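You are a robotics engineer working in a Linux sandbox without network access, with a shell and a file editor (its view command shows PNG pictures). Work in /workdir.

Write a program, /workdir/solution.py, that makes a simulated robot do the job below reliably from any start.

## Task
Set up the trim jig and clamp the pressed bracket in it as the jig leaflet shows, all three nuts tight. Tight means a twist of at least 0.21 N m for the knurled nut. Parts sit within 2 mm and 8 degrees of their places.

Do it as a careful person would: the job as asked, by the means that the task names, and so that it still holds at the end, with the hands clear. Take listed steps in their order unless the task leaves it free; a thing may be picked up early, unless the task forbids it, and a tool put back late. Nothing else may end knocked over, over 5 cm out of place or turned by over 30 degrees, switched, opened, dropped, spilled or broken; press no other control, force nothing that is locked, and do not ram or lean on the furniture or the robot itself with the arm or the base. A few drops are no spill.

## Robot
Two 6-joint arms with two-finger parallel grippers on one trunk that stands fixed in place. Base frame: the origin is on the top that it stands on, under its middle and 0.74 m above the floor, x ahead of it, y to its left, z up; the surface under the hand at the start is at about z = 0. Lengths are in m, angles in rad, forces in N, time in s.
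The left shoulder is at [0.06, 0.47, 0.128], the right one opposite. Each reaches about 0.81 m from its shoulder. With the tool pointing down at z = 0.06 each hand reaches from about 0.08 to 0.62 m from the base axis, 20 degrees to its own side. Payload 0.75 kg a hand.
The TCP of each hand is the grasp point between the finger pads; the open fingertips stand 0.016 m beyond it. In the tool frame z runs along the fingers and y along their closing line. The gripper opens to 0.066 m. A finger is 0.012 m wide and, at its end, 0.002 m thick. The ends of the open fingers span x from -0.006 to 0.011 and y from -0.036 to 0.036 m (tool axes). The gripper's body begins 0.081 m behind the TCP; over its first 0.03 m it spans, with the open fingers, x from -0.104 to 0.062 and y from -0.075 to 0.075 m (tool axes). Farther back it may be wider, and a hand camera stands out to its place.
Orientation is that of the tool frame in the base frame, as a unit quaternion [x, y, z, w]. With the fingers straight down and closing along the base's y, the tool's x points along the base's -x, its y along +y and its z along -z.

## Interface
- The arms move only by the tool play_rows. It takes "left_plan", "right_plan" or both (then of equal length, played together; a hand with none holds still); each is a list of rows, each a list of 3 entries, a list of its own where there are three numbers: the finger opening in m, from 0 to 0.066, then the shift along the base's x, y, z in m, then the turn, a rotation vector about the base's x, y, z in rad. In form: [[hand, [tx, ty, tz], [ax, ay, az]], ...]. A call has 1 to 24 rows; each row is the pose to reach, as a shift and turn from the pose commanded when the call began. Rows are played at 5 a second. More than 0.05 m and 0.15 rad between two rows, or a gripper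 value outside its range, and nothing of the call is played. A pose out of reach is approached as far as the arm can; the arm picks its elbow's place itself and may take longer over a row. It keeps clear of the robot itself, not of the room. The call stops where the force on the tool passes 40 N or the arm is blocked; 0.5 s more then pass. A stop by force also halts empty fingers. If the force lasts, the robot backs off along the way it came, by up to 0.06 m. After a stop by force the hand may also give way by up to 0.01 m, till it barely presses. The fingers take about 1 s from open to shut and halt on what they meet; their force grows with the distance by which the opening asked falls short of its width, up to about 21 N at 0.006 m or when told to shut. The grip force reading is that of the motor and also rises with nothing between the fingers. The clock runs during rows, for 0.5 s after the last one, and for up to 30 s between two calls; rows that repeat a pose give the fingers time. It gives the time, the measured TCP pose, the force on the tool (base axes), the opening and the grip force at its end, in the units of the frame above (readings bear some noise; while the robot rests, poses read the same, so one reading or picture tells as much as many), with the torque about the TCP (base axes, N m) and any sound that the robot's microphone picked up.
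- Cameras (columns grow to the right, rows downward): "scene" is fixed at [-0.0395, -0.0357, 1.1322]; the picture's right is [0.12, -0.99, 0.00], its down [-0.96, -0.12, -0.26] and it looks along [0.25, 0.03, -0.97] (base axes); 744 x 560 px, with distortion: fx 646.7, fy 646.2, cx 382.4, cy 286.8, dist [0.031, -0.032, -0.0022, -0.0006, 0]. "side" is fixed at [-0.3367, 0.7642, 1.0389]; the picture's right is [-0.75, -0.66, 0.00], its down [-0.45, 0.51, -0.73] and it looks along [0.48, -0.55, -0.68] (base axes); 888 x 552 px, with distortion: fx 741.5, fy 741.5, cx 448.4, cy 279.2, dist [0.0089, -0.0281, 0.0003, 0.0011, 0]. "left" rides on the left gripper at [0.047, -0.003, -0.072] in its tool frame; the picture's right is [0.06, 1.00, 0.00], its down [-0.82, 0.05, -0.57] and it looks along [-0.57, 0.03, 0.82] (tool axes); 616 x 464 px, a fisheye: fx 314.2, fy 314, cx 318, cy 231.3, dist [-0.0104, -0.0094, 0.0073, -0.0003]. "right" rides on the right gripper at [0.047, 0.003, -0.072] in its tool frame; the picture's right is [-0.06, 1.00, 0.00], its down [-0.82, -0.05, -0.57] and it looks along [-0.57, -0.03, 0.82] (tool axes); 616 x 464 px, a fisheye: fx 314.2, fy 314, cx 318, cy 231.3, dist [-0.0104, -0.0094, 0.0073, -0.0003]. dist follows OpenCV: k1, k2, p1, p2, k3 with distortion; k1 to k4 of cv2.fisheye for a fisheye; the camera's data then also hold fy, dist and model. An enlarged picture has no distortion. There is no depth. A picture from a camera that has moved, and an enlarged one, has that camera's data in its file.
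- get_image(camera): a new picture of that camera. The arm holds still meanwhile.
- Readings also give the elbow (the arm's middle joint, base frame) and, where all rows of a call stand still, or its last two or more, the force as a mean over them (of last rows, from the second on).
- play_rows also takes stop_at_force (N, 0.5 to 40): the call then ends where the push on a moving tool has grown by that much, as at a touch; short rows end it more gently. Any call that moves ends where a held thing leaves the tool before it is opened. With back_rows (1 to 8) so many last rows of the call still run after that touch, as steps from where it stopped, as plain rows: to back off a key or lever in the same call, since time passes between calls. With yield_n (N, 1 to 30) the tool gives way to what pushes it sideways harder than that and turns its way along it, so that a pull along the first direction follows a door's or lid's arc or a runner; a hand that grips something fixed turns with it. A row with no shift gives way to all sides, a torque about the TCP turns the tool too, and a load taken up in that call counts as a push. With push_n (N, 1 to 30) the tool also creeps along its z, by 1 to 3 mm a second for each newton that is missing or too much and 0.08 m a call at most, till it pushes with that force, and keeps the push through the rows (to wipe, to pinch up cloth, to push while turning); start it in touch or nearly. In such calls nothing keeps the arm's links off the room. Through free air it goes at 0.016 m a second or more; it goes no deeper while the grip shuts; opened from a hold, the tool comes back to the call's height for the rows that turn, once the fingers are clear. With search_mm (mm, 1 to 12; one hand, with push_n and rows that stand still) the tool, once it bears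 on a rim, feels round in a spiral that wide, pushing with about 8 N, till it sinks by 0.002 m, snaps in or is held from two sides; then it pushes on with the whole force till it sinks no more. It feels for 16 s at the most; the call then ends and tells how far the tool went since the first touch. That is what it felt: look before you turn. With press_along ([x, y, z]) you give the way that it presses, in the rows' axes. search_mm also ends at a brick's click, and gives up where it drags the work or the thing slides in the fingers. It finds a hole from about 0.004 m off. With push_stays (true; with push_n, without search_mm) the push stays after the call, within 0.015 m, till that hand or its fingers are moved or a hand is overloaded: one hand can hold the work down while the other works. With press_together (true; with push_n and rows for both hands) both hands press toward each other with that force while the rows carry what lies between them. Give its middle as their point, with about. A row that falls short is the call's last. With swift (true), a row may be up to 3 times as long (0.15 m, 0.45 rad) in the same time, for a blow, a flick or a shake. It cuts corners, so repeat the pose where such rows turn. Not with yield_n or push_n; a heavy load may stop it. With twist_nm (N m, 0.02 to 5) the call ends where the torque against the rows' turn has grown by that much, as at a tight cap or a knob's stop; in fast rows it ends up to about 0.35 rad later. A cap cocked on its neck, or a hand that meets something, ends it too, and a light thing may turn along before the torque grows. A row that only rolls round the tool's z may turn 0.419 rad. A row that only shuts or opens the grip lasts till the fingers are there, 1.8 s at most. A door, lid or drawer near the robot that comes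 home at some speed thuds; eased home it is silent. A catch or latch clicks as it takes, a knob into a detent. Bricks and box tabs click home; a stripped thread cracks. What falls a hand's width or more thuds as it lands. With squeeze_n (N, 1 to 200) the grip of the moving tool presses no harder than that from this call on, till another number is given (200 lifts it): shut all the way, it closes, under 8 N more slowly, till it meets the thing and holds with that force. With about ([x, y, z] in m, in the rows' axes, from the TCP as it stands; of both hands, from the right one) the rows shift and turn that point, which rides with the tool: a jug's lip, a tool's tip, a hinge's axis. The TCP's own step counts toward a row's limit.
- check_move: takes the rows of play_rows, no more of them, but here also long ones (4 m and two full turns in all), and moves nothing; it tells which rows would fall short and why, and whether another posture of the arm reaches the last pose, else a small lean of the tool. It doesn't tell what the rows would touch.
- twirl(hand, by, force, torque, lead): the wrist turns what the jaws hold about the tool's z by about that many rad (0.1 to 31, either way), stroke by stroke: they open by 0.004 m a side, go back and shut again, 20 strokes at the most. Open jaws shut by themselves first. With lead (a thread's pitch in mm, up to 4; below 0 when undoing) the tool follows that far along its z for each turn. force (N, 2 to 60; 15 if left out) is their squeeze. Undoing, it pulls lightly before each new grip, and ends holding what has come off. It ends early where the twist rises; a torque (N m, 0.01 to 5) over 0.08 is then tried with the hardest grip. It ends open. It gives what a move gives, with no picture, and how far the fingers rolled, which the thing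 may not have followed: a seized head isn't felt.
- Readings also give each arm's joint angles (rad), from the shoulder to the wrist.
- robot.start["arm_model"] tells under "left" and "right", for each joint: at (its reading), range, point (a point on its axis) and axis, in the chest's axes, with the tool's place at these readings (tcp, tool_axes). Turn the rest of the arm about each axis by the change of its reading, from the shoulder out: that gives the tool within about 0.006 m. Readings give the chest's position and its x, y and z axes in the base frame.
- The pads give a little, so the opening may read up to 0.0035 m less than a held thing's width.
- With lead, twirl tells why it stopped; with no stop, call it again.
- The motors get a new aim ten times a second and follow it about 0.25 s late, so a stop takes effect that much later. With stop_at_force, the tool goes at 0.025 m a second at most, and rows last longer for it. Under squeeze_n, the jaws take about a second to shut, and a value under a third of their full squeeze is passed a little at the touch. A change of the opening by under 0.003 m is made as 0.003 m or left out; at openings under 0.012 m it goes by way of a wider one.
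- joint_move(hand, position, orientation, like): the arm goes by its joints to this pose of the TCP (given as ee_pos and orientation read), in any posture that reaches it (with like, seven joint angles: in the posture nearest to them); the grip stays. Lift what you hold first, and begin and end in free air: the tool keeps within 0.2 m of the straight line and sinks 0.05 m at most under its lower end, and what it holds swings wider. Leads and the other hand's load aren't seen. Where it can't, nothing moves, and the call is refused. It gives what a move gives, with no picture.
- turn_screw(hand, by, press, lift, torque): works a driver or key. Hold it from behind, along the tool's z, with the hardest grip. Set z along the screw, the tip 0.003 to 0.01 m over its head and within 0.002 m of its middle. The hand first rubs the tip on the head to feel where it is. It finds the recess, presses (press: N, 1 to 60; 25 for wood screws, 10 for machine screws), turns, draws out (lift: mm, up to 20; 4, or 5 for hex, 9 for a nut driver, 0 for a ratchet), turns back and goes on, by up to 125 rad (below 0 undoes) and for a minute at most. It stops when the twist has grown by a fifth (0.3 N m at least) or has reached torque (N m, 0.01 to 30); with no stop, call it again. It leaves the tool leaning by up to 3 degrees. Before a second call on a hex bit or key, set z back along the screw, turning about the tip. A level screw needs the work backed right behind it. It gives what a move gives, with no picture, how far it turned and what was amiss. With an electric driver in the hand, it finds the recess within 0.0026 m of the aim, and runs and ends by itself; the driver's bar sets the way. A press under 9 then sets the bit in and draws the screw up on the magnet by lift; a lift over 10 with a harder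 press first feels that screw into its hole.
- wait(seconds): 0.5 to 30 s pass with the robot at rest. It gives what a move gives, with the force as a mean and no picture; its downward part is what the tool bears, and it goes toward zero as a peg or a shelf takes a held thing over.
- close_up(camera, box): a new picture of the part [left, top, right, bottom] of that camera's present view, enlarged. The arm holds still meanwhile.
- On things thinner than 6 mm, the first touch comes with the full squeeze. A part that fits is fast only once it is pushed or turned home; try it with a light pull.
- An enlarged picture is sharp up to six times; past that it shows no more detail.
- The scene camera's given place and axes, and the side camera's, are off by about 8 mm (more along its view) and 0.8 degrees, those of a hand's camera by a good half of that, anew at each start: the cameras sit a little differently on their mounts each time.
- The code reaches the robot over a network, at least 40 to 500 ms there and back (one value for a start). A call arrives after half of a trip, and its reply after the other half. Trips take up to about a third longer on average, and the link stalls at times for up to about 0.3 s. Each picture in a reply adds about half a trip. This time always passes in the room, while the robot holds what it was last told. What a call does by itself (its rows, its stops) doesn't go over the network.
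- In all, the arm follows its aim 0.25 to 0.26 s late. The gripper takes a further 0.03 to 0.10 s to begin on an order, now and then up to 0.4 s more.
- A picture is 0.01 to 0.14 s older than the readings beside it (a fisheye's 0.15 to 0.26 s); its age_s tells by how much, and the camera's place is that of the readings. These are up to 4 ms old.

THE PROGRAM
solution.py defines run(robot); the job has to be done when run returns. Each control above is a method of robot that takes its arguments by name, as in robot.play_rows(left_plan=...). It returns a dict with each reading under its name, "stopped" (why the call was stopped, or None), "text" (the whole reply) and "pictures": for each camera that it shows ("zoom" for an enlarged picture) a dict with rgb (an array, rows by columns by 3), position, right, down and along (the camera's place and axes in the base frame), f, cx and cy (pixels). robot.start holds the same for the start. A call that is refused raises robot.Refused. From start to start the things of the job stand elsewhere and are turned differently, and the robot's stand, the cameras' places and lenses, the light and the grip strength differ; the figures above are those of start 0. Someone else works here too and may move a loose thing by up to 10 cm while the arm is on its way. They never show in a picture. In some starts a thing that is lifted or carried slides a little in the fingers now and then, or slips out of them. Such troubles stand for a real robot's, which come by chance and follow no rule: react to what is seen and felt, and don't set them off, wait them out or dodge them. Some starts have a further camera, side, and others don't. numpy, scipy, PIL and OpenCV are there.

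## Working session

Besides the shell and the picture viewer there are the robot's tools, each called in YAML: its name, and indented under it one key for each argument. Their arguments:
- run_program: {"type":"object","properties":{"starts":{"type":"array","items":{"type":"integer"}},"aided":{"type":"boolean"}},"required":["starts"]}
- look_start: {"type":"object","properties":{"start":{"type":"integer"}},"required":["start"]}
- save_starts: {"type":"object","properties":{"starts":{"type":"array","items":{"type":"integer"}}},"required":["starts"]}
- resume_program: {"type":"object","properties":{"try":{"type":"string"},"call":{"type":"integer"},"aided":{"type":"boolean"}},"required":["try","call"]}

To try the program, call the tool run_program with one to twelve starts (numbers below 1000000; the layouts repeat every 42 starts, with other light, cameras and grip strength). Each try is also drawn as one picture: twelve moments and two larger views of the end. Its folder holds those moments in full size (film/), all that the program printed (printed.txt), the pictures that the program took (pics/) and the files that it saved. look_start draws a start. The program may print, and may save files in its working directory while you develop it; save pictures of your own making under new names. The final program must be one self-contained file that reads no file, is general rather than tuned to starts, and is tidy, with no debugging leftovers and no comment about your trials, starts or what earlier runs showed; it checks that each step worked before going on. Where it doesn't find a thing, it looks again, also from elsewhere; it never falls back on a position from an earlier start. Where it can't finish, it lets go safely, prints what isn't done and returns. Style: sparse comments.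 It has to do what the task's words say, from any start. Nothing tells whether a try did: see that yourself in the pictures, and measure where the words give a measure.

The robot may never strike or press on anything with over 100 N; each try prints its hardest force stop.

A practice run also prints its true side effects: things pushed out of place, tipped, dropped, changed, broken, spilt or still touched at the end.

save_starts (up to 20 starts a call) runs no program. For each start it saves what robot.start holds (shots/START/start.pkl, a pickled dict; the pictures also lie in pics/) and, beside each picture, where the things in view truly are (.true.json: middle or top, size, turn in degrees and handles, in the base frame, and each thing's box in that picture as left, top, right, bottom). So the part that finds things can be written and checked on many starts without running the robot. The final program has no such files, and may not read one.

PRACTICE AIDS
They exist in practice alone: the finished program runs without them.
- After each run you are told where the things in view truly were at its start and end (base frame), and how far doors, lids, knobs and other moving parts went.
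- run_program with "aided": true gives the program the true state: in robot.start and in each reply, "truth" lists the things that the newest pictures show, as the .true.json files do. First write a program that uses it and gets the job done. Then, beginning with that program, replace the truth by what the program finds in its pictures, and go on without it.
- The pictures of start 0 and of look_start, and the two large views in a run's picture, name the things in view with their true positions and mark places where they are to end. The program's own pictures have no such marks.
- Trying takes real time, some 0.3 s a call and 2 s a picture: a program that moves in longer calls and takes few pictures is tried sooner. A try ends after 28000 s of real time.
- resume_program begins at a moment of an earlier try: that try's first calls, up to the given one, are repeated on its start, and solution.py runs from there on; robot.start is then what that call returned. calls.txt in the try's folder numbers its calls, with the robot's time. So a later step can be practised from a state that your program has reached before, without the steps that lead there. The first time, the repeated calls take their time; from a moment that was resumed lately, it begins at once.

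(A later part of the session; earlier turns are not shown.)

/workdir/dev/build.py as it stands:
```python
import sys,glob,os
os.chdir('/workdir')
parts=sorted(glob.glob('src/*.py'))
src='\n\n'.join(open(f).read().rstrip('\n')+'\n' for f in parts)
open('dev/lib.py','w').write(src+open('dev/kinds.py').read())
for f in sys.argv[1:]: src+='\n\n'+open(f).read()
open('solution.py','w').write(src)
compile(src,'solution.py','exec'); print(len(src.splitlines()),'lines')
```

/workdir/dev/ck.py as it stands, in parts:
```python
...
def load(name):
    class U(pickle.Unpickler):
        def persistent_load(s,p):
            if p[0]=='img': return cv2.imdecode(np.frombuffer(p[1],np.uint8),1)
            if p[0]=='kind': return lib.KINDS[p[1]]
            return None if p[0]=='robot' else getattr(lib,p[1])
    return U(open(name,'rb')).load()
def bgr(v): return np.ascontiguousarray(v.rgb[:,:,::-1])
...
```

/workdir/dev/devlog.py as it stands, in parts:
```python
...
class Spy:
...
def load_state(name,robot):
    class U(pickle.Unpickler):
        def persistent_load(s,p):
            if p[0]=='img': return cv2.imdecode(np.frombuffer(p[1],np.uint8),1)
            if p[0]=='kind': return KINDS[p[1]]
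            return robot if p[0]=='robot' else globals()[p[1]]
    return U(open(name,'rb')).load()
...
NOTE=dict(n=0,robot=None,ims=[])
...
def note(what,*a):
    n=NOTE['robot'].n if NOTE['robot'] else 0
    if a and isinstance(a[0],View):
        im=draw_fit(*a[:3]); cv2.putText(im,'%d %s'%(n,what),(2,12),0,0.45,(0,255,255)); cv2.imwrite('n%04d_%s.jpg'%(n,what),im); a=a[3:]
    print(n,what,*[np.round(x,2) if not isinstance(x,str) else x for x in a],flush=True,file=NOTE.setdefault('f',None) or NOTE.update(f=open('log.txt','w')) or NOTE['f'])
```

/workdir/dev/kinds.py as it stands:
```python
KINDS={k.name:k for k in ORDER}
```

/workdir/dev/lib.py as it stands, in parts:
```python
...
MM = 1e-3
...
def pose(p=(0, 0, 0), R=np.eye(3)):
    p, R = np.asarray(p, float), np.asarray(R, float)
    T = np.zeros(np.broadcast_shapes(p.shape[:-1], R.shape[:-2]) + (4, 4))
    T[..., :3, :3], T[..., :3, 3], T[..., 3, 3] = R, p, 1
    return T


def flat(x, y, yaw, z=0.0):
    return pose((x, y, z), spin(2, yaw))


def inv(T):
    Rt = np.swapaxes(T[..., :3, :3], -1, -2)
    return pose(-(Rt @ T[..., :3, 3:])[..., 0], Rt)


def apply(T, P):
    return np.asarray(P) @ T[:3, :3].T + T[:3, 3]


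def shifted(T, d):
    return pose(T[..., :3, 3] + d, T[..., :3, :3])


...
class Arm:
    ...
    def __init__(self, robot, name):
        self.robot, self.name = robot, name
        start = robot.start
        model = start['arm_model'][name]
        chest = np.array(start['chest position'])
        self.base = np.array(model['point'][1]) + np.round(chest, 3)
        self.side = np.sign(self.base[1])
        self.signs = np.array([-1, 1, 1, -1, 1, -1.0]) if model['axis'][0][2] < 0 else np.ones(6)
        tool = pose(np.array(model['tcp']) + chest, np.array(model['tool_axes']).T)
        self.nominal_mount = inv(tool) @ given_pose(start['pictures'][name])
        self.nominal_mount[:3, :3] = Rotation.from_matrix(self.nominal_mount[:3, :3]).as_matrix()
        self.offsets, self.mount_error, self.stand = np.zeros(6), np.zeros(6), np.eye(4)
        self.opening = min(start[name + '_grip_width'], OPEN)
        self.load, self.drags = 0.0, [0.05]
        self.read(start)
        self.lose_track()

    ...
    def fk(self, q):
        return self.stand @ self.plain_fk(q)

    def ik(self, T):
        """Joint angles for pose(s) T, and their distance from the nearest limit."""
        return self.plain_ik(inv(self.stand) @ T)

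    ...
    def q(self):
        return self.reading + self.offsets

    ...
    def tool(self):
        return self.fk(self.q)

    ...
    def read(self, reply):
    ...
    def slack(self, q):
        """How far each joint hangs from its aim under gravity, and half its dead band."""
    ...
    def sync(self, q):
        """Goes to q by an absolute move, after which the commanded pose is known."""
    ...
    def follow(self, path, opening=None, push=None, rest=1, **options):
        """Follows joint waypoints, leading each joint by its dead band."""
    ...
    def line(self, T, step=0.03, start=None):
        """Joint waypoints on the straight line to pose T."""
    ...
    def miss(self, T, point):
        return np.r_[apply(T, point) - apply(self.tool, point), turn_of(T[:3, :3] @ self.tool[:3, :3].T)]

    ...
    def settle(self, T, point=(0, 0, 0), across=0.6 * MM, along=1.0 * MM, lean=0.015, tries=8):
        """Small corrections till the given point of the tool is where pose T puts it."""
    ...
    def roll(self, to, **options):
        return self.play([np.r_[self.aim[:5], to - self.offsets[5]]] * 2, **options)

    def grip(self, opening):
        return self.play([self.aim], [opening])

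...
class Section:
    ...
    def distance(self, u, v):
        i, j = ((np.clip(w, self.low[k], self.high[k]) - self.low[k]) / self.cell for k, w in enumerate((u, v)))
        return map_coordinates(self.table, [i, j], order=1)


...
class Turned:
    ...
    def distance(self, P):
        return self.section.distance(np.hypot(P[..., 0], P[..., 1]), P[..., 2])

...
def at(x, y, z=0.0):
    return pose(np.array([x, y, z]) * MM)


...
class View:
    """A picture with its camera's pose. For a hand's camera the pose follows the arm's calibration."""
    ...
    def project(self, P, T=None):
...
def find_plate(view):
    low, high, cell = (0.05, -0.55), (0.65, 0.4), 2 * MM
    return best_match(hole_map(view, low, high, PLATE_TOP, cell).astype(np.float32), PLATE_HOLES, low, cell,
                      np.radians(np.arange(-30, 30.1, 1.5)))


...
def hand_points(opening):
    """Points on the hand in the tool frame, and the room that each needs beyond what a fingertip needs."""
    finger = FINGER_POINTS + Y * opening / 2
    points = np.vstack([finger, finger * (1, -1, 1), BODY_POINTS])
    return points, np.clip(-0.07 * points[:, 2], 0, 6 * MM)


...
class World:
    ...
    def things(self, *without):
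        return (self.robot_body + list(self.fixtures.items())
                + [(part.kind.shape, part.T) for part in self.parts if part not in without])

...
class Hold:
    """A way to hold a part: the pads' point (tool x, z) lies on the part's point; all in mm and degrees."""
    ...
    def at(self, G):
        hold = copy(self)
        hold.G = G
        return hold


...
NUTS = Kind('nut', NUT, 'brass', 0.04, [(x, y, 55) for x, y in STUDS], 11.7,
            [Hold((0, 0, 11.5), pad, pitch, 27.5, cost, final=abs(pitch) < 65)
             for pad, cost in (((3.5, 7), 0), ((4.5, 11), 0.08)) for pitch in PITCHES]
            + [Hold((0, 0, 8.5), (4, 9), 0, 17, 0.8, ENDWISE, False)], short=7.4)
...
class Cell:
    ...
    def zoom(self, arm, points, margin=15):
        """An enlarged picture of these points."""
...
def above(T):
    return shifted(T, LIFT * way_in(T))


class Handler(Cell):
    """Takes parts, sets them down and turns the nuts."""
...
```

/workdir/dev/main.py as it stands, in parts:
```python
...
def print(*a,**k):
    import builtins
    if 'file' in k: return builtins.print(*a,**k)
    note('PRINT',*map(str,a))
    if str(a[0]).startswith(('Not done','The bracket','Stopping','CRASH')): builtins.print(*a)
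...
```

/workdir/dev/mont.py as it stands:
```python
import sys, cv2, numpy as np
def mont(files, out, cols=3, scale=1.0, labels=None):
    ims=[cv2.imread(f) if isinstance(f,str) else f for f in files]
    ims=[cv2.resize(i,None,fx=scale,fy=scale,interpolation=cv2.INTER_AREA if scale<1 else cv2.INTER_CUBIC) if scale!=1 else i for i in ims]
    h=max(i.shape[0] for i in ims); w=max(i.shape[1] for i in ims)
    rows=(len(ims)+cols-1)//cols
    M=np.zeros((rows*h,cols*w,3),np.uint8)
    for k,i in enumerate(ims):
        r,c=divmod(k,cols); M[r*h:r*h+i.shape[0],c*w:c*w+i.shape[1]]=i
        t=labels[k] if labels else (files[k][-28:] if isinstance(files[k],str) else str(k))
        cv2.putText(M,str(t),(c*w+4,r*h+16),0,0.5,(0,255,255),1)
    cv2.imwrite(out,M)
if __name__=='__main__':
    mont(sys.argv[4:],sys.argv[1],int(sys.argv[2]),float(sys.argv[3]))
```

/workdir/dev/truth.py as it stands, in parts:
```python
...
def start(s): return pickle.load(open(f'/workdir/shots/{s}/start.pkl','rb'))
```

run_program:
  starts: [0,3,19,31]

```text
start 0: the program ran to its end; ended at 1277 s after 686 calls; force stops 0; side effects: none; picture: runs/036_start0/film.png
truly, at the start (base frame, m): black rest button middle [0.46, 0.32, 0.016], turned -40.0 degrees; black rest button middle [0.071, 0.073, 0.016], turned 11.0 degrees; black rest button middle [0.18, -0.167, 0.011], turned 89.0 degrees; brass locating pin middle [0.226, 0.328, 0.023], turned -148.0 degrees; brass locating pin middle [0.172, -0.079, 0.011], turned 92.0 degrees; red guide post middle [0.073, 0.16, 0.036], turned -53.0 degrees; red guide post middle [0.47, 0.097, 0.036], turned 90.0 degrees; blue heel post middle [0.28, 0.326, 0.02], turned -140.0 degrees; blue heel post middle [0.201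, 0.122, 0.02], turned 98.0 degrees; blue heel post middle [0.175, -0.012, 0.011], turned -89.0 degrees; pressed seat bracket middle [0.388, -0.46, 0.015], turned -175.0 degrees; clamp strap middle [0.426, -0.267, 0.02], turned -92.0 degrees; thick washer middle [0.344, -0.265, 0.017], turned -92.0 degrees; clamp strap middle [0.425, -0.313, 0.02], turned -92.0 degrees; thick washer middle [0.343, -0.311, 0.017], turned -92.0 degrees; clamp strap middle [0.423, -0.359, 0.02], turned -92.0 degrees
truly, at the end (base frame, m): black rest button middle [0.367, -0.05, 0.022], turned -68.0 degrees; black rest button middle [0.303, 0.046, 0.022], turned 135.0 degrees; black rest button middle [0.303, -0.146, 0.022], turned -168.0 degrees; brass locating pin middle [0.367, 0.046, 0.029], turned -132.0 degrees; brass locating pin middle [0.367, -0.146, 0.029], turned 79.0 degrees; red guide post middle [0.335, -0.178, 0.042], turned -113.0 degrees; red guide post middle [0.335, 0.078, 0.042], turned 45.0 degrees; blue heel post middle [0.239, -0.146, 0.026], turned 162.0 degrees; blue heel post middle [0.239, 0.046, 0.026], turned -94.0 degrees; blue heel post middle [0.431, -0.05, 0.026], turned -102.0 degrees; pressed seat bracket middle [0.334, -0.05, 0.052], turned -90.0 degrees; clamp strap middle [0.269, -0.146, 0.045], turned -90.0 degrees; thick washer middle [0.399, -0.05, 0.052], turned -75.0 degrees; clamp strap middle [0.402, -0.05, 0.045], turned 89.0 degrees; thick washer middle [0.271, -0.146, 0.052], turned -143.0 degrees; clamp strap middle [0.268, 0.046, 0.045], turned -90.0 degrees
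The bracket is clamped and all three nuts are tight.

start 3: the program ran to its end; ended at 1238 s after 644 calls; force stops 0; side effects: none; picture: runs/036_start3/film.png
truly, at the start (base frame, m): black rest button middle [0.13, 0.21, 0.016], turned 88.0 degrees; black rest button middle [0.467, -0.003, 0.016], turned -138.0 degrees; black rest button middle [0.389, 0.344, 0.016], turned 175.0 degrees; brass locating pin middle [0.603, 0.251, 0.023], turned 146.0 degrees; brass locating pin middle [0.473, 0.36, 0.023], turned 64.0 degrees; red guide post middle [0.402, 0.092, 0.028], turned -5.0 degrees; red guide post middle [0.367, 0.328, 0.01], turned -180.0 degrees; blue heel post middle [0.114, 0.093, 0.02], turned 63.0 degrees; blue heel post middle [0.465, 0.051, 0.02], turned 41.0 degrees; blue heel post middle [0.16, -0.068, 0.02], turned 18.0 degrees; pressed seat bracket middle [0.352, -0.485, 0.015], turned 29.0 degrees; clamp strap middle [0.408, -0.24, 0.02], turned -84.0 degrees; thick washer middle [0.327, -0.248, 0.017], turned -84.0 degrees; clamp strap middle [0.413, -0.285, 0.02], turned -84.0 degrees; thick washer middle [0.331, -0.294, 0.017], turned -84.0 degrees; clamp strap middle [0.417, -0.331, 0.02], turned -84.0 degrees
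truly, at the end (base frame, m): black rest button middle [0.303, 0.046, 0.022], turned 73.0 degrees; black rest button middle [0.303, -0.146, 0.022], turned -141.0 degrees; black rest button middle [0.367, -0.05, 0.022], turned 143.0 degrees; brass locating pin middle [0.367, -0.146, 0.029], turned 129.0 degrees; brass locating pin middle [0.367, 0.046, 0.029], turned 106.0 degrees; red guide post middle [0.335, -0.178, 0.042], turned 66.0 degrees; red guide post middle [0.335, 0.078, 0.042], turned -4.0 degrees; blue heel post middle [0.431, -0.05, 0.026], turned -148.0 degrees; blue heel post middle [0.239, -0.146, 0.026], turned -23.0 degrees; blue heel post middle [0.239, 0.046, 0.026], turned 180.0 degrees; pressed seat bracket middle [0.335, -0.049, 0.052], turned -90.0 degrees; clamp strap middle [0.401, -0.05, 0.045], turned 89.0 degrees; thick washer middle [0.271, 0.046, 0.052], turned -113.0 degrees; clamp strap middle [0.269, 0.045, 0.045], turned -90.0 degrees; thick washer middle [0.399, -0.05, 0.052], turned 128.0 degrees; clamp strap middle [0.268, -0.146, 0.045], turned -90.0 degrees
The bracket is clamped and all three nuts are tight.

start 19: the program ran to its end; ended at 1095 s after 558 calls; force stops 0; side effects: none; picture: runs/036_start19/film.png
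truly, at the start (base frame, m): black rest button middle [0.142, 0.113, 0.016], turned -61.0 degrees; black rest button middle [0.424, 0.065, 0.016], turned -38.0 degrees; black rest button middle [0.192, 0.183, 0.016], turned -91.0 degrees; brass locating pin middle [0.428, 0.28, 0.011], turned -180.0 degrees; brass locating pin middle [0.303, -0.1, 0.029], turned -11.0 degrees; red guide post middle [0.323, 0.27, 0.036], turned 64.0 degrees; red guide post middle [0.153, 0.226, 0.036], turned 72.0 degrees; blue heel post middle [0.54, 0.184, 0.02], turned -42.0 degrees; blue heel post middle [0.371, 0.277, 0.02], turned 122.0 degrees; blue heel post middle [0.188, 0.054, 0.02], turned 159.0 degrees; pressed seat bracket middle [0.336, -0.571, 0.015], turned 173.0 degrees; clamp strap middle [0.386, -0.33, 0.02], turned -84.0 degrees; thick washer middle [0.304, -0.339, 0.017], turned -84.0 degrees; clamp strap middle [0.391, -0.376, 0.02], turned -84.0 degrees; thick washer middle [0.309, -0.384, 0.017], turned -84.0 degrees; clamp strap middle [0.395, -0.422, 0.02], turned -84.0 degrees
truly, at the end (base frame, m): black rest button middle [0.303, -0.004, 0.022], turned -75.0 degrees; black rest button middle [0.303, -0.196, 0.022], turned 38.0 degrees; black rest button middle [0.367, -0.1, 0.022], turned 179.0 degrees; brass locating pin middle [0.367, -0.196, 0.029], turned -27.0 degrees; brass locating pin middle [0.367, -0.004, 0.029], turned -56.0 degrees; red guide post middle [0.335, -0.228, 0.042], turned 158.0 degrees; red guide post middle [0.335, 0.028, 0.042], turned 73.0 degrees; blue heel post middle [0.239, -0.196, 0.026], turned -96.0 degrees; blue heel post middle [0.431, -0.1, 0.026], turned -178.0 degrees; blue heel post middle [0.239, -0.004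, 0.026], turned -6.0 degrees; pressed seat bracket middle [0.334, -0.101, 0.052], turned -90.0 degrees; clamp strap middle [0.269, -0.196, 0.045], turned -90.0 degrees; thick washer middle [0.271, -0.004, 0.052], turned 0.0 degrees; clamp strap middle [0.269, -0.004, 0.045], turned -90.0 degrees; thick washer middle [0.271, -0.196, 0.052], turned -90.0 degrees; clamp strap middle [0.401, -0.1, 0.045], turned 90.0 degrees
The bracket is clamped and all three nuts are tight.

start 31: the program ran to its end; ended at 1160 s after 616 calls; force stops 0; side effects: none; picture: runs/036_start31/film.png
truly, at the start (base frame, m): black rest button middle [0.439, 0.113, 0.016], turned -26.0 degrees; black rest button middle [0.157, 0.352, 0.016], turned 142.0 degrees; black rest button middle [0.382, 0.293, 0.022], turned -176.0 degrees; brass locating pin middle [0.373, 0.388, 0.023], turned 31.0 degrees; brass locating pin middle [0.587, 0.257, 0.023], turned 54.0 degrees; red guide post middle [0.29, 0.093, 0.028], turned -179.0 degrees; red guide post middle [0.488, 0.18, 0.01], turned -41.0 degrees; blue heel post middle [0.266, 0.385, 0.02], turned 90.0 degrees; blue heel post middle [0.201, 0.187, 0.02], turned -53.0 degrees; blue heel post middle [0.207, 0.317, 0.02], turned -139.0 degrees; pressed seat bracket middle [0.418, -0.479, 0.015], turned -175.0 degrees; clamp strap middle [0.436, -0.276, 0.02], turned -91.0 degrees; thick washer middle [0.354, -0.274, 0.017], turned -91.0 degrees; clamp strap middle [0.435, -0.322, 0.02], turned -91.0 degrees; thick washer middle [0.353, -0.32, 0.017], turned -91.0 degrees; clamp strap middle [0.434, -0.368, 0.02], turned -91.0 degrees
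truly, at the end (base frame, m): black rest button middle [0.303, 0.046, 0.022], turned 34.0 degrees; black rest button middle [0.303, -0.146, 0.022], turned -38.0 degrees; black rest button middle [0.367, -0.05, 0.022], turned 63.0 degrees; brass locating pin middle [0.367, 0.046, 0.029], turned -166.0 degrees; brass locating pin middle [0.367, -0.146, 0.029], turned -36.0 degrees; red guide post middle [0.335, -0.178, 0.042], turned -27.0 degrees; red guide post middle [0.335, 0.078, 0.042], turned -177.0 degrees; blue heel post middle [0.239, -0.146, 0.026], turned -28.0 degrees; blue heel post middle [0.431, -0.05, 0.026], turned -5.0 degrees; blue heel post middle [0.239, 0.046, 0.026], turned -139.0 degrees; pressed seat bracket middle [0.335, -0.051, 0.052], turned -90.0 degrees; clamp strap middle [0.4, -0.05, 0.045], turned 90.0 degrees; thick washer middle [0.271, -0.146, 0.052], turned 36.0 degrees; clamp strap middle [0.269, -0.146, 0.045], turned -90.0 degrees; thick washer middle [0.271, 0.046, 0.052], turned -53.0 degrees; clamp strap middle [0.269, 0.045, 0.045], turned -90.0 degrees
The bracket is clamped and all three nuts are tight.
```

```bash
cd /workdir; mkdir -p keep && cp -r src keep/src_036; sort -k2 -n /tmp/mem.log | tail -2; cat > dev/sum.py <<'E'
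import sys,re,numpy as np
def nums(l): return [float(x) for x in re.findall(r'-?\d+\.?\d*(?:e-?\d+)?',l)]
for d in sys.argv[1:]:
    L=open(d+'/log.txt').read().splitlines(); print('##',d,L[-1]); cur=''; low={}
    for l in L:
        w=l.split(); n,k=w[0],w[1]; v=nums(l)[1:]
        if k=='--': cur=l
        show=k in('replanned',) or (k=='PRINT' and 'clamped' not in l) or (k=='TROUBLE' and 'stopped' in l) or (k=='TEXT' and len(w)>2)
        if k in('relocate','held','fixture'):
            low[k]=min(low.get(k,1),v[0] if v[0]>0.3 else 1)
            if k!='fixture' and (0.25<v[0]<0.48 or (k=='held' and (v[0]<0.48 or np.abs(v[1:4]).max()>2.5 or np.abs(v[4:7]).max()>3))): show=True
            if k=='fixture' and np.abs(v[1:4]).max()>2: show=True
        if k=='settled' and (v[-1] or v[-2]): show=True
        if k=='pushed' and np.abs(v[:3]).max()>2.3: show=True
        if k=='landed' and np.abs(v[:3]).max()>5: show=True
        if k=='tighten': low.setdefault('t',[]).append(sorted(v)[-2])
        if k=='find' and v[0]<1.18: show=True
        if show:
            if cur: print('  ',cur[:90]); cur=''
            print('    ',re.sub(r'\s+',' ',l)[:150])
    print('  ',low)
E
python3 dev/sum.py runs/036_*
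```

```text
11:43:48 1702 395/8 390/8 389/7 381/5 16/0
11:34:07 1711 421/14 381/10 371/10 368/11 16/0
## runs/036_start0 686 END 102.33
   119 -- rest button r(165,-163,16 t40 o37) r(301,-141,41 t50 o37)
     130 held 0.65 [0.33 0.01 1.79] [-0.19 6.07 0.26]
   208 -- heel post l(167,-9,22 t40 o37) l(275,170,36 t50 o37)
     223 pushed [ 2.55 -1.07 -0.27 -2.56 -4.71 -1.2 ]
   226 -- heel post r(273,160,44 t28 o37) r(432,-43,43 t28 o37)
     240 pushed [-0.28 0.3 -2.47 -4.59 7.18 0.9 ]
   501 -- nut r(326,-219,20 t39 o42) r(274,51,86 t15 o42)
     505 landed [ -3.81 -3.16 -11.94 -25.57 11.42 -0.33] None
     505 PRINT Recovering: the hand does not get to the part.
   507 -- nut r(325,-212,26 t38 o42) r(265,51,83 t15 o42)
     511 landed [ -5.55 -0.79 -9.85 -19.28 6.56 -0.87] None
     511 PRINT Recovering: the hand does not get to the part.
   {'relocate': 0.56, 'held': 0.59, 'fixture': 0.41, 't': [0.25, 0.27, 0.25, 0.31, 0.26]}
## runs/036_start19 558 END 66.46
   217 -- guide post l(329,277,53 t50 o36) l(330,-214,59 t50 o36)
     225 held 0.58 [-2.94 0.58 2.89] [ 0.61 -1.52 0.76]
   {'relocate': 0.62, 'held': 0.58, 'fixture': 0.39, 't': [0.35, 0.38, 0.38]}
## runs/036_start3 644 END 87.33
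     77 find nut 1.16 [ 235.77 -303.4 13.9 ] 90.0
   149 -- locating pin l(606,243,35 t40 o37) l(365,-148,41 t40 o37)
     152 landed [-0.6 2.57 -7.86 10.5 10.43 -3.72] None
     152 PRINT Recovering: the hand does not get to the part.
   188 -- heel post r(112,89,37 t0 o37) r(436,-56,42 t0 o37)
     191 landed [-5.06 -1.23 1.47 1.39 -4.91 1.17] None
   344 -- washer r(333,-299,32 t0 o39) r(404,-53,71 t0 o39)
     358 pushed [-0.3 0.15 -4.09 -6.7 3.99 0.44]
     360 replanned r(396,-55,69 t0 o39)
   373 -- washer r(329,-253,32 t0 o39) r(269,-145,71 t0 o39)
     386 pushed [ 0.11 -0.34 -4.47 5.12 -5.82 0.6 ]
     388 replanned r(277,38,69 t2 o39)
   {'relocate': 0.61, 'held': 0.64, 'fixture': 0.32, 't': [0.4, 0.35, 0.37]}
## runs/036_start31 616 END 93.98
   94 -- rest button l(378,296,43 t11 o37) l(366,-52,42 t15 o37)
     102 held 0.82 [-0.78 -0.22 0.7 ] [ 0.1 3.09 -0.03]
   184 -- heel post r(197,184,37 t28 o37) r(429,-51,43 t28 o37)
     190 landed [-0.66 1.39 6.04 10.78 -2.81 -4.95] None
   206 -- guide post l(497,194,21 t50 o36) l(341,80,61 t40 o36)
     221 settled [-0.28 1.18 0.52 -8.68 -7.26 10.29] 2.5 0
   238 -- guide post r(151,-77,16 t40 o36) r(332,-184,54 t50 o36)
     254 settled [ -0.49 -0.58 -0.93 -10.69 10.55 6.23] 2.5 0
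     257 settled [-0. 0.58 0.1 4.88 -3.15 -7.04] -2.5 0
     262 settled [-1.25 0.07 -0.66 0.88 -4.18 -3.26] 0 2
   {'relocate': 0.65, 'held': 0.6, 'fixture': 0.39, 't': [0.35, 0.33, 0.3]}
```

```bash
cd /workdir && grep -E "tighten|stopped|gripped" runs/036_start0/log.txt | tail -22 | cut -c1-130; echo; sed -n '/^344 --/,/^400/p' runs/036_start3/log.txt | cut -c1-100 | head -32;  sed -n '/^238 --/,/== install/p' runs/036_start31/log.txt | cut -c1-100; cd runs; python3 ../dev/mont.py /tmp/m.png 4 1 036_start0/n050[0-9]_relocate.jpg 036_start0/n051[0-9]_relocate.jpg 036_start3/n0151_relocate.jpg 036_start31/n02[45]?_held.jpg 036_start31/n02[45]?_fixture.jpg 036_start3/n035?_held.jpg
```

```text
378 gripped [ 0.79 -0.14  1.43  1.16 -4.76 -2.86] 22.3
397 gripped [ 0.88  0.02  1.21  4.72 -0.26  6.84] 26.5
414 gripped [  1.16   0.41   2.4    9.89 -14.3   -1.41] 26.0
451 stroke 1.14 -0.25 [ -0.3   -0.41  -0.3  -15.6   11.09   0.48] stopped in row 12 (r
464 gripped [-2.1  -1.86 -2.28 -2.53  9.62  0.58] 26.9
475 tighten [0.   0.08 0.04 0.15 0.13 0.17 0.26 0.25 0.21 0.12 0.09 0.2 ]
476 stroke -1.72 -0.05 [-17.18  10.69  -1.64  16.08  29.21  21.08] stopped in row 3 (ri
487 gripped [ 0.16 -0.49  0.71  9.67  0.12  3.84] 26.7
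498 tighten [ 0.    0.25  0.18  0.12  0.11  0.03 -0.02  0.15  0.3   0.27  0.24  0.  ]
519 gripped [ 0.34  0.7   0.42 -6.07 -5.44  5.33] 26.9
534 gripped [-0.46 -0.43  0.04  7.73 -1.8   0.07] 26.0
565 stroke 1.18 -0.21 [ 0.13  0.98  1.93 -6.3   2.76  5.27] stopped in row 12 (l
575 gripped [-0.38  0.03  0.22 -0.17  9.14  2.9 ] 27.1
586 tighten [ 0.    0.09 -0.06  0.01  0.12  0.23  0.2   0.26  0.21  0.25  0.21  0.14]
587 stroke -0.85 0.03 [ 17.09  -4.99   1.69 -44.63 -29.55  23.13] stopped in row 5 (le
596 gripped [ 0.08 -0.89  1.16 -8.24  1.51  1.41] 26.2
607 tighten [ 0.    0.29  0.24  0.21  0.11  0.08  0.07 -0.03  0.2   0.33  0.31  0.29]
616 gripped [-0.42 -0.47  0.53  1.49  4.28  3.38] 26.2
630 gripped [ 0.72  0.28  1.27  1.49 -1.31  1.67] 26.9
664 stroke 1.43 -0.18 [  0.65  -1.12   0.35   8.4  -13.52   3.85] stopped in row 12 (r
674 gripped [-0.62 -1.24  0.52  3.21 -1.97  2.03] 26.5
681 tighten [0.   0.2  0.26 0.26 0.24 0.25 0.16 0.13]

344 -- washer r(333,-299,32 t0 o39) r(404,-53,71 t0 o39)
346 relocate 0.79 [0.59 0.43 0.4 ] 0.0
347 landed [-0.48 -0.04 -2.02  1.1   2.85  1.24] None
349 gripped [ 0.64 -0.04  2.07  5.52 -3.96  2.32] 21.4
352 held 0.69 [-0.18  0.55 -0.12] [ 0.02  0.28 -0.  ]
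352 fixture 0.59 [-0.05  0.66  0.24]
356 settled [-0.31 -0.21  0.77 -1.21 -7.1   3.56] 0 0
357 entered [ -0.03   0.87   9.49  16.99 -19.46  -1.55]
358 pushed [-0.3   0.15 -4.09 -6.7   3.99  0.44]
360 replanned r(396,-55,69 t0 o39)
363 held 0.81 [ 0.03  0.08 -0.15] [-0.07 -0.25  0.  ]
363 fixture 0.59 [-0.09 -0.16  0.77]
368 settled [-0.28 -0.39 -1.49 10.79 -9.05  1.53] 0 0
369 entered [  0.42   1.01  13.45  34.61 -24.58  -1.32]
370 pushed [ 0.34 -0.02  2.13  1.42 -1.77  1.04]
373 relocate 0.88 [-0.51 -0.03  0.46] 0.27
373 -- washer r(329,-253,32 t0 o39) r(269,-145,71 t0 o39)
376 relocate 0.77 [0.56 0.23 0.54] 0.01
377 landed [-1.52 -1.38 -2.22  1.6  -1.72 -0.82] None
379 gripped [-0.58  0.4   1.43  5.2  -6.03 -0.67] 21.1
382 held 0.88 [0.54 0.63 0.35] [ 0.06 -1.26  0.  ]
382 fixture 0.32 [ 0.33  0.3  -0.36]
384 settled [ 0.67  0.74  1.95  4.   -0.66 -3.63] 0 0
385 entered [ 0.03  1.08  5.57 19.98 -8.98 -5.26]
386 pushed [ 0.11 -0.34 -4.47  5.12 -5.82  0.6 ]
388 replanned r(277,38,69 t2 o39)
390 held 0.65 [ 0.02  0.05 -0.31] [0.01 0.21 0.  ]
390 fixture 0.55 [-0.53 -0.79 -0.48]
392 settled [ 0.14  0.12  0.1  -7.55  4.27 -0.29] 0 0
393 entered [-0.86 -0.12 10.08  3.47  1.23  4.7 ]
394 pushed [-0.42 -0.63 -0.83 -0.75 -1.03 -1.32]
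397 relocate 0.87 [-0.34 -0.31  0.13] 0.25
238 -- guide post r(151,-77,16 t40 o36) r(332,-184,54 t50 o36)
242 relocate 0.75 [-0.27 -0.4  -0.06] 0.08
243 landed [-0.93  0.54 -2.06 -1.78 -3.67  3.41] None
245 gripped [-0.51 -0.06 -0.38 -0.77  0.05 -3.86] 19.4
249 held 0.72 [-0.    0.1   0.51] [ 0.17 -0.22 -0.2 ]
249 fixture 0.6 [ 0.44 -0.33  0.31]
250 settled [ 0.69  0.4  -0.86  1.2   1.45  1.87] 0 0
251 entered [  0.71   0.26   2.64  12.38 -11.73  -2.57]
254 settled [ -0.49  -0.58  -0.93 -10.69  10.55   6.23] 2.5 0
255 entered [-2.56 -4.36 -0.25 -9.77  1.25  7.72]
257 settled [-0.    0.58  0.1   4.88 -3.15 -7.04] -2.5 0
258 entered [  1.37   1.03   0.76   5.6  -18.87  -6.15]
262 settled [-1.25  0.07 -0.66  0.88 -4.18 -3.26] 0 2
263 entered [  0.74   0.37   5.05  16.27 -20.1   -2.82]
264 pushed [-1.78  0.24 -0.45 -3.35  3.64  5.62]
267 relocate 0.75 [0.58 0.36 0.67] 0.46
267 == install bracket 77.84
```

View /tmp/m.png

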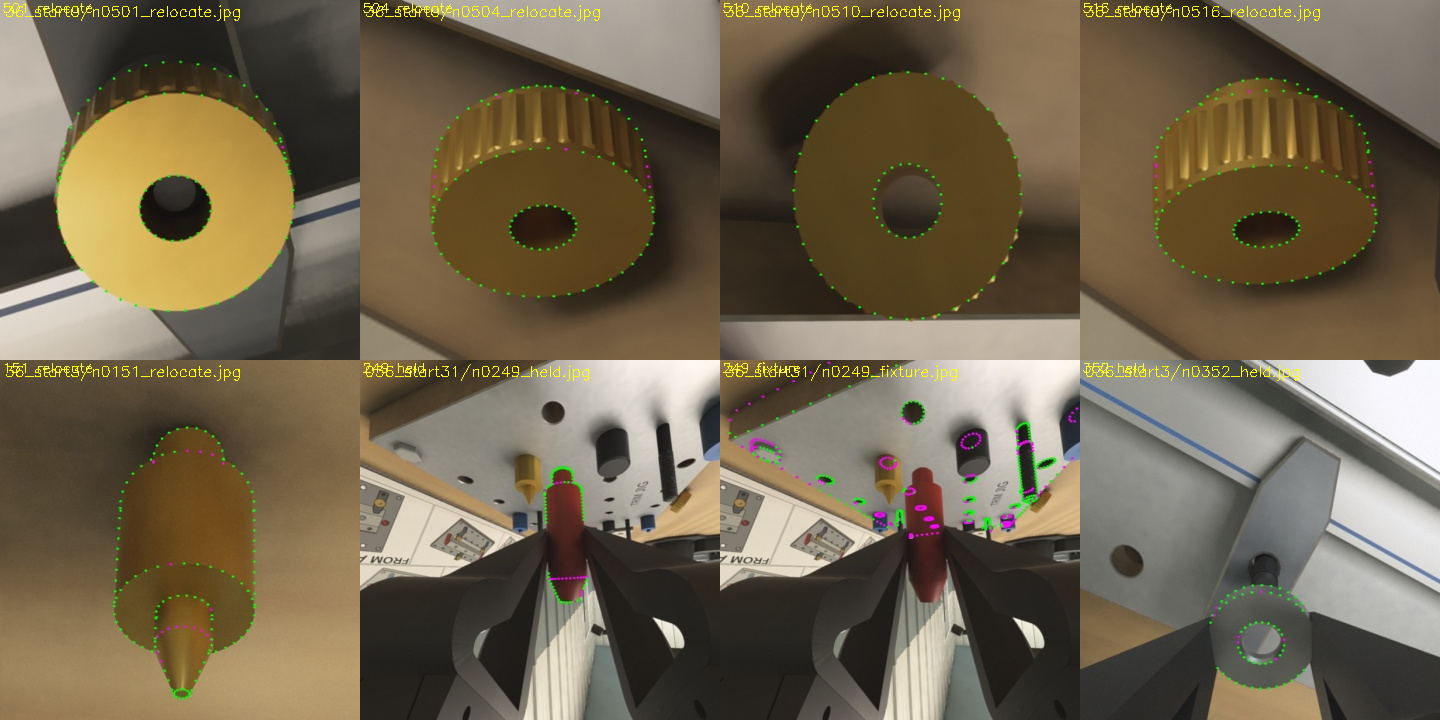

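```bash
cd /workdir && sed -n '/^451 stroke/,/^480/p' runs/036_start0/log.txt | cut -c1-110 | head -12; sed -n 451,462p runs/036_start0/calls.txt | tr '\n' ';'; python3 -c "
import json; d=json.load(open('shots/0/pics/000_right.true.json')); print(str(d)[:900])"
```

```text
451 stroke 1.14 -0.25 [ -0.3   -0.41  -0.3  -15.6   11.09   0.48] stopped in row 12 (r
452 opened [ -0.34  -0.55  -1.2  -15.76  11.14   0.41]
453 lifted [ -1.55  -1.7  -43.21 -12.9    8.99   0.76]
455 relocate 0.82 [ 0.07  0.51 -0.48] 0.38
458 relocate 0.84 [ 0.06 -0.6   0.43] 0.13
459 landed [0.53 2.68 0.09 5.68 0.61 7.86] None
464 gripped [-2.1  -1.86 -2.28 -2.53  9.62  0.58] 26.9
475 tighten [0.   0.08 0.04 0.15 0.13 0.17 0.26 0.25 0.21 0.12 0.09 0.2 ]
476 stroke -1.72 -0.05 [-17.18  10.69  -1.64  16.08  29.21  21.08] stopped in row 3 (ri
477 opened [-9.59  4.46 -1.56  9.99 21.17  7.94]
478 lifted [ -1.06  -2.05 -46.87   5.38   9.9   -4.29]
480 relocate 0.91 [-0.4   0.09 -0.4 ] 0.3
451 880.9 s play_rows;452 881.8 s play_rows;453 883.9 s play_rows;454 884.7 s joint_move;455 884.8 s close_up;456 890.3 s play_rows;457 892.5 s play_rows;458 892.6 s close_up;459 894.2 s play_rows;460 895.2 s play_rows;461 896.2 s play_rows;462 897.2 s play_rows;{'time_s': 0.0, 'things': [{'name': 'black rest button', 'centre': [0.46, 0.32, 0.016], 'size': [0.022, 0.022, 0.032], 'yaw': -40.0, 'tilt': 0, 'foot_top_z': [0.0, 0.032], 'box': [578, 190, 593, 205]}, {'name': 'black rest button', 'centre': [0.071, 0.073, 0.016], 'size': [0.022, 0.022, 0.032], 'yaw': 11.0, 'tilt': 0, 'foot_top_z': [0.0, 0.032], 'box': [483, -61, 522, -29]}, {'name': 'black rest button', 'centre': [0.18, -0.167, 0.011], 'size': [0.022, 0.022, 0.032], 'yaw': 89.0, 'tilt': 90, 'foot_top_z': [-0.002, 0.024], 'box': [320, 2, 341, 30]}, {'name': 'brass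 locating pin', 'centre': [0.226, 0.328, 0.023], 'size': [0.022, 0.022, 0.046], 'yaw': -148.0, 'tilt': 0, 'foot_top_z': [0.0, 0.046], 'box': [597, 67, 623, 93]}, {'name': 'brass locating pin', 'centre': [0.172, -0.079, 0.011], 'size': [0.022, 0.022, 0.046], 'yaw': 92.0, 'tilt': 90, 'foot_top_z': [-0.002, 0.024], 'box': [390, -9,
```

```bash
cd /workdir && cat > dev/x9.py <<'E'
def run(robot):
    robot=Spy(robot); NOTE['robot']=robot; robot.n=455
    arms,W=load_state('/workdir/runs/036_start0/ck.pkl',robot)
    h=Handler.__new__(Handler); h.robot,h.arms,h.world,h.busy=robot,arms,W,arms[1]
    robot.start=pickle.load(open('/workdir/shots/0/start.pkl','rb'))
    arm=arms[1]; arm.read(robot.wait(seconds=0.5)); arm.opening=0.0405; arm.sync(arm.q)
    nut=min([p for p in W.parts if p.kind is NUTS],key=lambda p:np.linalg.norm(p.middle-arm.tool[:3,3]))
    for p in list(W.parts):
        if p.kind is NUTS and p is not nut: W.parts.remove(p)
    p=nut.T[:3,3].copy()
    def stance(x,z,roll):
        facing=flat(*p[:2],np.arctan2(*(p-arm.base)[1::-1]),p[2]); q=arm.ik(facing@Hold((0,0,11.5),(0,z),0,27.5).G)[0]; q[5]=roll
        return arm.fk(q)@pose((-x*MM,0,0))
    def yaw():
        h.zoom(arm,apply(nut.T,NUTS.skin)); t=robot.truth; t=t['things'] if isinstance(t,dict) else t
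        t=[x for x in t if 'nut' in x['name'] and np.hypot(*(np.array(x['centre'][:2])-p[:2]))<0.02]
        return t[0]['yaw'] if t else np.nan
    def go(x,z,roll):
        arm.grip(0.0405); arm.follow(arm.line(above(arm.tool)),rest=2); T=stance(x,z,roll)
        arm.follow([arm.ik(above(T))[0]],rest=2); arm.follow(arm.line(shifted(T,1.5*MM*Z)),rest=2); arm.settle(T,across=0.8*MM,along=1.2*MM,lean=0.03,tries=6)
        arm.grip(0.0); note('GO',x,z,roll,(arm.miss(T,(0,0,0))[:3]@T[:3,:3])/MM,arm.width/MM,arm.reply['right_finger_force'],yaw())
    def steps(ss,pics=False):
        q5=arm.q[5]; out=[]; T=arm.tool
        for s in ss:
            arm.roll(q5+s); out.append((arm.q[5]-q5,arm.torque[2],arm.width/MM,np.linalg.norm(arm.miss(T,(0,0,0))[:2])/MM)+((yaw(),) if pics else ()))
        note('steps','\n',np.array(out).T,yaw())
    try:
        note('y0',yaw(),nut.seat,p)
        go(3,4,0.0); steps(-np.arange(0.15,1.3,0.15),True)
        go(3,4,-0.6); steps(np.arange(0.1,1.85,0.1),True)
        for x,z in ((0,6.5),(0,3),(3.5,6.5),(3.5,3),(1.5,3)):
            go(x,z,-0.5); steps(np.arange(0.08,1.0,0.08))
    except Exception: note(traceback.format_exc()[-900:])
E
python3 dev/build.py dev/devlog.py dev/x9.py
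```

```text
2140 lines
```

resume_program:
  try: "036_start0"
  call: 455
  aided: true

```text
start 0: the program ran to its end; ended at 1058 s after 190 calls; force stops 0; side effects: trim nut2 is still touched; picture: runs/037_start0/film.png
truly, at the start (base frame, m): black rest button middle [0.46, 0.32, 0.016], turned -40.0 degrees; black rest button middle [0.071, 0.073, 0.016], turned 11.0 degrees; black rest button middle [0.18, -0.167, 0.011], turned 89.0 degrees; brass locating pin middle [0.226, 0.328, 0.023], turned -148.0 degrees; brass locating pin middle [0.172, -0.079, 0.011], turned 92.0 degrees; red guide post middle [0.073, 0.16, 0.036], turned -53.0 degrees; red guide post middle [0.47, 0.097, 0.036], turned 90.0 degrees; blue heel post middle [0.28, 0.326, 0.02], turned -140.0 degrees; blue heel post middle [0.201, 0.122, 0.02], turned 98.0 degrees; blue heel post middle [0.175, -0.012, 0.011], turned -89.0 degrees; pressed seat bracket middle [0.388, -0.46, 0.015], turned -175.0 degrees; clamp strap middle [0.426, -0.267, 0.02], turned -92.0 degrees; thick washer middle [0.344, -0.265, 0.017], turned -92.0 degrees; clamp strap middle [0.425, -0.313, 0.02], turned -92.0 degrees; thick washer middle [0.343, -0.311, 0.017], turned -92.0 degrees; clamp strap middle [0.423, -0.359, 0.02], turned -92.0 degrees
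truly, at the end (base frame, m): black rest button middle [0.367, -0.05, 0.022], turned -68.0 degrees; black rest button middle [0.303, 0.046, 0.022], turned 135.0 degrees; black rest button middle [0.303, -0.146, 0.022], turned -168.0 degrees; brass locating pin middle [0.367, 0.046, 0.029], turned -132.0 degrees; brass locating pin middle [0.367, -0.146, 0.029], turned 79.0 degrees; red guide post middle [0.335, -0.178, 0.042], turned -113.0 degrees; red guide post middle [0.335, 0.078, 0.042], turned 45.0 degrees; blue heel post middle [0.239, -0.146, 0.026], turned 162.0 degrees; blue heel post middle [0.239, 0.046, 0.026], turned -94.0 degrees; blue heel post middle [0.431, -0.05, 0.026], turned -102.0 degrees; pressed seat bracket middle [0.334, -0.05, 0.052], turned -90.0 degrees; clamp strap middle [0.269, -0.146, 0.046], turned -90.0 degrees; thick washer middle [0.399, -0.05, 0.052], turned -76.0 degrees; clamp strap middle [0.402, -0.05, 0.045], turned 88.0 degrees; thick washer middle [0.271, -0.146, 0.053], turned -143.0 degrees; clamp strap middle [0.268, 0.046, 0.046], turned -90.0 degrees
```

```bash
cd /workdir; cat runs/037*/log.txt
```

```text
458 y0 nan 0 [ 0.4  -0.04  0.06]
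467 GO 3 4 0.0 [-0.78  0.4  -0.52] 26.2 21.1 nan
484 steps 
 [[-0.13 -0.28 -0.44 -0.59 -0.74 -0.89 -1.05 -1.2 ]
 [-0.22 -0.15 -0.07 -0.1  -0.03 -0.03  0.   -0.06]
 [26.   26.   26.   26.   26.   26.   26.   26.  ]
 [ 0.38  0.55  0.78  0.79  0.97  1.23  1.5   1.66]
 [  nan   nan   nan   nan   nan   nan   nan   nan]] nan
490 GO 3 4 -0.6 [-0.56  0.27 -0.87] 26.0 21.3 nan
527 steps 
 [[ 0.09  0.2   0.29  0.39  0.49  0.6   0.69  0.79  0.89  0.98  1.08  1.18  1.27  1.38  1.48  1.59  1.68  1.79]
 [ 0.02  0.08  0.02  0.04  0.05  0.06  0.09  0.12  0.13  0.18  0.19  0.27  0.31  0.25  0.29  0.18  0.12  0.08]
 [26.   26.   26.   26.   26.   26.   26.   26.   26.   26.   26.   26.   26.2  26.5  26.9  27.1  26.9  26.5 ]
 [ 0.76  0.96  1.28  1.51  1.72  2.01  2.19  2.46  2.72  2.85  3.01  3.23  3.48  3.83  3.16  3.66  4.2   4.81]
 [  nan   nan   nan   nan   nan   nan   nan   nan   nan   nan   nan   nan   nan   nan   nan   nan   nan   nan]] nan
537 GO 0 6.5 -0.5 [ 0.09  0.63 -0.04] 26.2 21.0 nan
550 steps 
 [[ 0.05  0.14  0.22  0.3   0.38  0.47  0.55  0.62  0.7   0.77  0.85  0.93]
 [ 0.35  0.32  0.38  0.2   0.22  0.1   0.14  0.21  0.3   0.34  0.37  0.4 ]
 [26.5  26.9  26.9  26.7  26.2  26.   26.   26.   26.5  26.9  26.9  26.9 ]
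 [ 0.37  1.29  1.62  2.88  3.44  2.41  1.72  0.85  0.37  0.51  1.18  1.8 ]] nan
562 GO 0 3 -0.5 [1.55 0.32 0.33] 26.0 20.5 nan
575 steps 
 [[ 0.05  0.13  0.21  0.29  0.38  0.46  0.54  0.63  0.7   0.78  0.85  0.94]
 [ 0.32  0.37  0.35  0.4   0.2   0.28  0.28  0.04  0.13  0.25  0.31  0.12]
 [26.   26.5  26.7  26.9  26.5  26.   25.8  26.   26.   26.   26.5  26.5 ]
 [ 0.67  1.4   2.46  3.13  4.4   4.95  5.85  5.55  4.54  3.84  3.08  3.71]] nan
587 GO 3.5 6.5 -0.5 [1.07 0.29 0.79] 26.2 21.1 nan
600 steps 
 [[ 0.06  0.13  0.21  0.3   0.38  0.46  0.55  0.63  0.7   0.77  0.85  0.94]
 [ 0.29  0.34  0.27  0.22  0.19  0.17  0.07 -0.02  0.33  0.41  0.3   0.24]
 [26.2  26.5  26.9  27.1  27.1  27.1  26.7  26.2  26.2  26.5  26.9  27.1 ]
 [ 0.74  1.05  1.5   1.86  2.04  2.33  2.69  3.09  3.3   3.51  3.55  3.88]] nan
610 GO 3.5 3 -0.5 [-0.58  0.25 -0.37] 26.2 20.8 nan
623 steps 
 [[ 0.07  0.13  0.21  0.3   0.38  0.46  0.55  0.63  0.71  0.77  0.85  0.94]
 [ 0.15  0.39  0.28  0.24  0.2   0.17  0.1   0.    0.22  0.33  0.29  0.24]
 [26.   26.2  26.7  26.9  26.9  26.9  26.7  26.2  26.   26.2  26.7  26.9 ]
 [ 0.85  1.01  1.35  1.47  1.62  2.03  2.29  2.56  2.74  2.95  3.4   3.95]] nan
632 GO 1.5 3 -0.5 [ 0.6   0.08 -0.43] 26.2 21.3 nan
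645 steps 
 [[ 0.07  0.13  0.2   0.29  0.37  0.46  0.56  0.64  0.71  0.78  0.85  0.93]
 [ 0.15  0.36  0.48  0.46  0.41  0.33 -0.06  0.    0.05  0.2   0.4   0.39]
 [26.   26.   26.2  26.7  26.9  26.9  26.5  26.2  26.   26.   26.2  26.7 ]
 [ 0.64  0.8   1.45  2.18  3.25  4.29  4.33  3.29  2.51  1.9   1.77  1.94]] nan
```

```bash
cd /workdir/dev && cat > a.py <<'E'
from ck import *
import sys
for f,k in (('036_start0/t505',1),('036_start0/t511',1),('036_start3/t152',0),('033_start1/t520',1)):
    arms,W=load(f'../runs/{f}.pkl'); a=arms[k]; T=a.tool
    pts,need=hand_points(a.opening); P=apply(T,pts)
    print(f,'tool',T[:3,3]*1e3,'z',T[:3,2],'y',T[:3,1],'q',a.q,'open',a.opening,'F',a.reply[a.name+'_ft_force'],'e',(a.reading-a.aim)*1e3,'slack',np.array(a.slack(a.q))[:,1:3].ravel()*1e3,'wander',a.wander*1e3)
    res=[(P[:,2].min(),'table',pts[P[:,2].argmin()])]
    for sh,S in W.things():
        d=sh.distance(apply(inv(S),P)); res.append((d.min(),[n for n,x in vars(lib).items() if x is sh][0],pts[d.argmin()]))
    for r in sorted(res,key=lambda r:r[0])[:3]: print('   ',round(r[0]*1e3,1),r[1],r[2]*1e3)
E
python3 a.py; cat > a2.py <<'E'
from ck import *
ims=[]
for s in range(42):
    st=pickle.load(open(f'../shots/{s}/start.pkl','rb')); v=View(st['pictures']['scene'])
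    sc,plate=find_plate(v); L=plate@at(180,0)
    u=np.linspace(215,-215,240); t=np.linspace(1.0,0,150)
    P=np.stack(np.broadcast_arrays(148*t[:,None],u[None],2+257*t[:,None]),-1)*1e-3
    im=cv2.remap(bgr(v),v.project(apply(L,P)).astype(np.float32),None,cv2.INTER_CUBIC)
    im=np.clip(im*(220/np.percentile(im,85)),0,255).astype(np.uint8)
    cv2.putText(im,str(s),(200,14),0,0.45,(0,0,255)); ims.append(im)
cv2.imwrite('/tmp/m.png',np.vstack([np.hstack(ims[i:i+7]) for i in range(0,42,7)]))
E
python3 a2.py
```

```text
036_start0/t505 tool [ 330.7  -216.62   33.37] z [-0.45  0.42 -0.78] y [ 0.87  0.42 -0.27] q [0.44 0.39 1.88 0.66 1.23 1.3 ] open 0.042499999999999996 F [0.9, -4.8, 22.0] e [ -7.15 -16.66  -4.96   9.74  13.69  -6.23] slack [20.6   6.   18.35  8.  ] wander [ -3.04 -15.     0.16   5.37   2.39  -5.67]
    0.6 PLATE [ 6.33 23.45 16.  ]
    6.5 NUT [  0.   -21.25  16.  ]
    9.9 GUIDE [ 9.5  23.45 16.  ]
036_start0/t511 tool [ 329.81 -211.86   36.82] z [-0.44  0.41 -0.8 ] y [-0.87 -0.41  0.27] q [ 0.46  0.38  1.87  0.64  1.23 -1.8 ] open 0.042499999999999996 F [1.1, -5.6, 20.7] e [-11.07  -8.   -11.26   3.97  19.13  -6.94] slack [20.6   6.   18.35  8.  ] wander [-5.16 -8.42 -4.21  3.14  5.43 -6.72]
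    1.3 PLATE [  0.   -23.45  16.  ]
    4.7 NUT [ 9.5  21.25 16.  ]
    12.6 table [  9.5  -23.45  16.  ]
036_start3/t152 tool [606.07 241.45  45.11] z [ 0.65 -0.   -0.76] y [-0.    1.   -0.01] q [-0.5   0.59  1.5   0.68  0.51 -1.03] open 0.037 F [0.0, 0.4, 4.6] e [ -3.73   2.04   2.86   4.44  -1.42 -15.02] slack [26.05  6.   21.65  8.  ] wander [  0.26  -0.58   5.7    6.23  -5.75 -13.72]
    4.8 PIN [ 9.5 18.5 16. ]
    16.3 LEAFLET [-36. -75. -78.]
    25.0 MAST [ 0.  18.5 16. ]
033_start1/t520 tool [ 465.29 -171.03   37.89] z [-0.2   0.01 -0.98] y [ 0.   -1.   -0.01] q [ 0.59  0.73  1.1   0.12  1.47 -2.58] open 0.042499999999999996 F [1.1, 1.1, 2.7] e [  9.91  12.44 -37.33 -14.41  45.06 -17.59] slack [27.37  6.   22.45  8.  ] wander [  5.7    8.82 -15.   -11.08  15.   -15.  ]
    5.8 NUT [ 9.5  21.25 16.  ]
    13.4 PLATE [ 0.   23.45 16.  ]
    20.0 table [ 9.5  23.45 16.  ]
```

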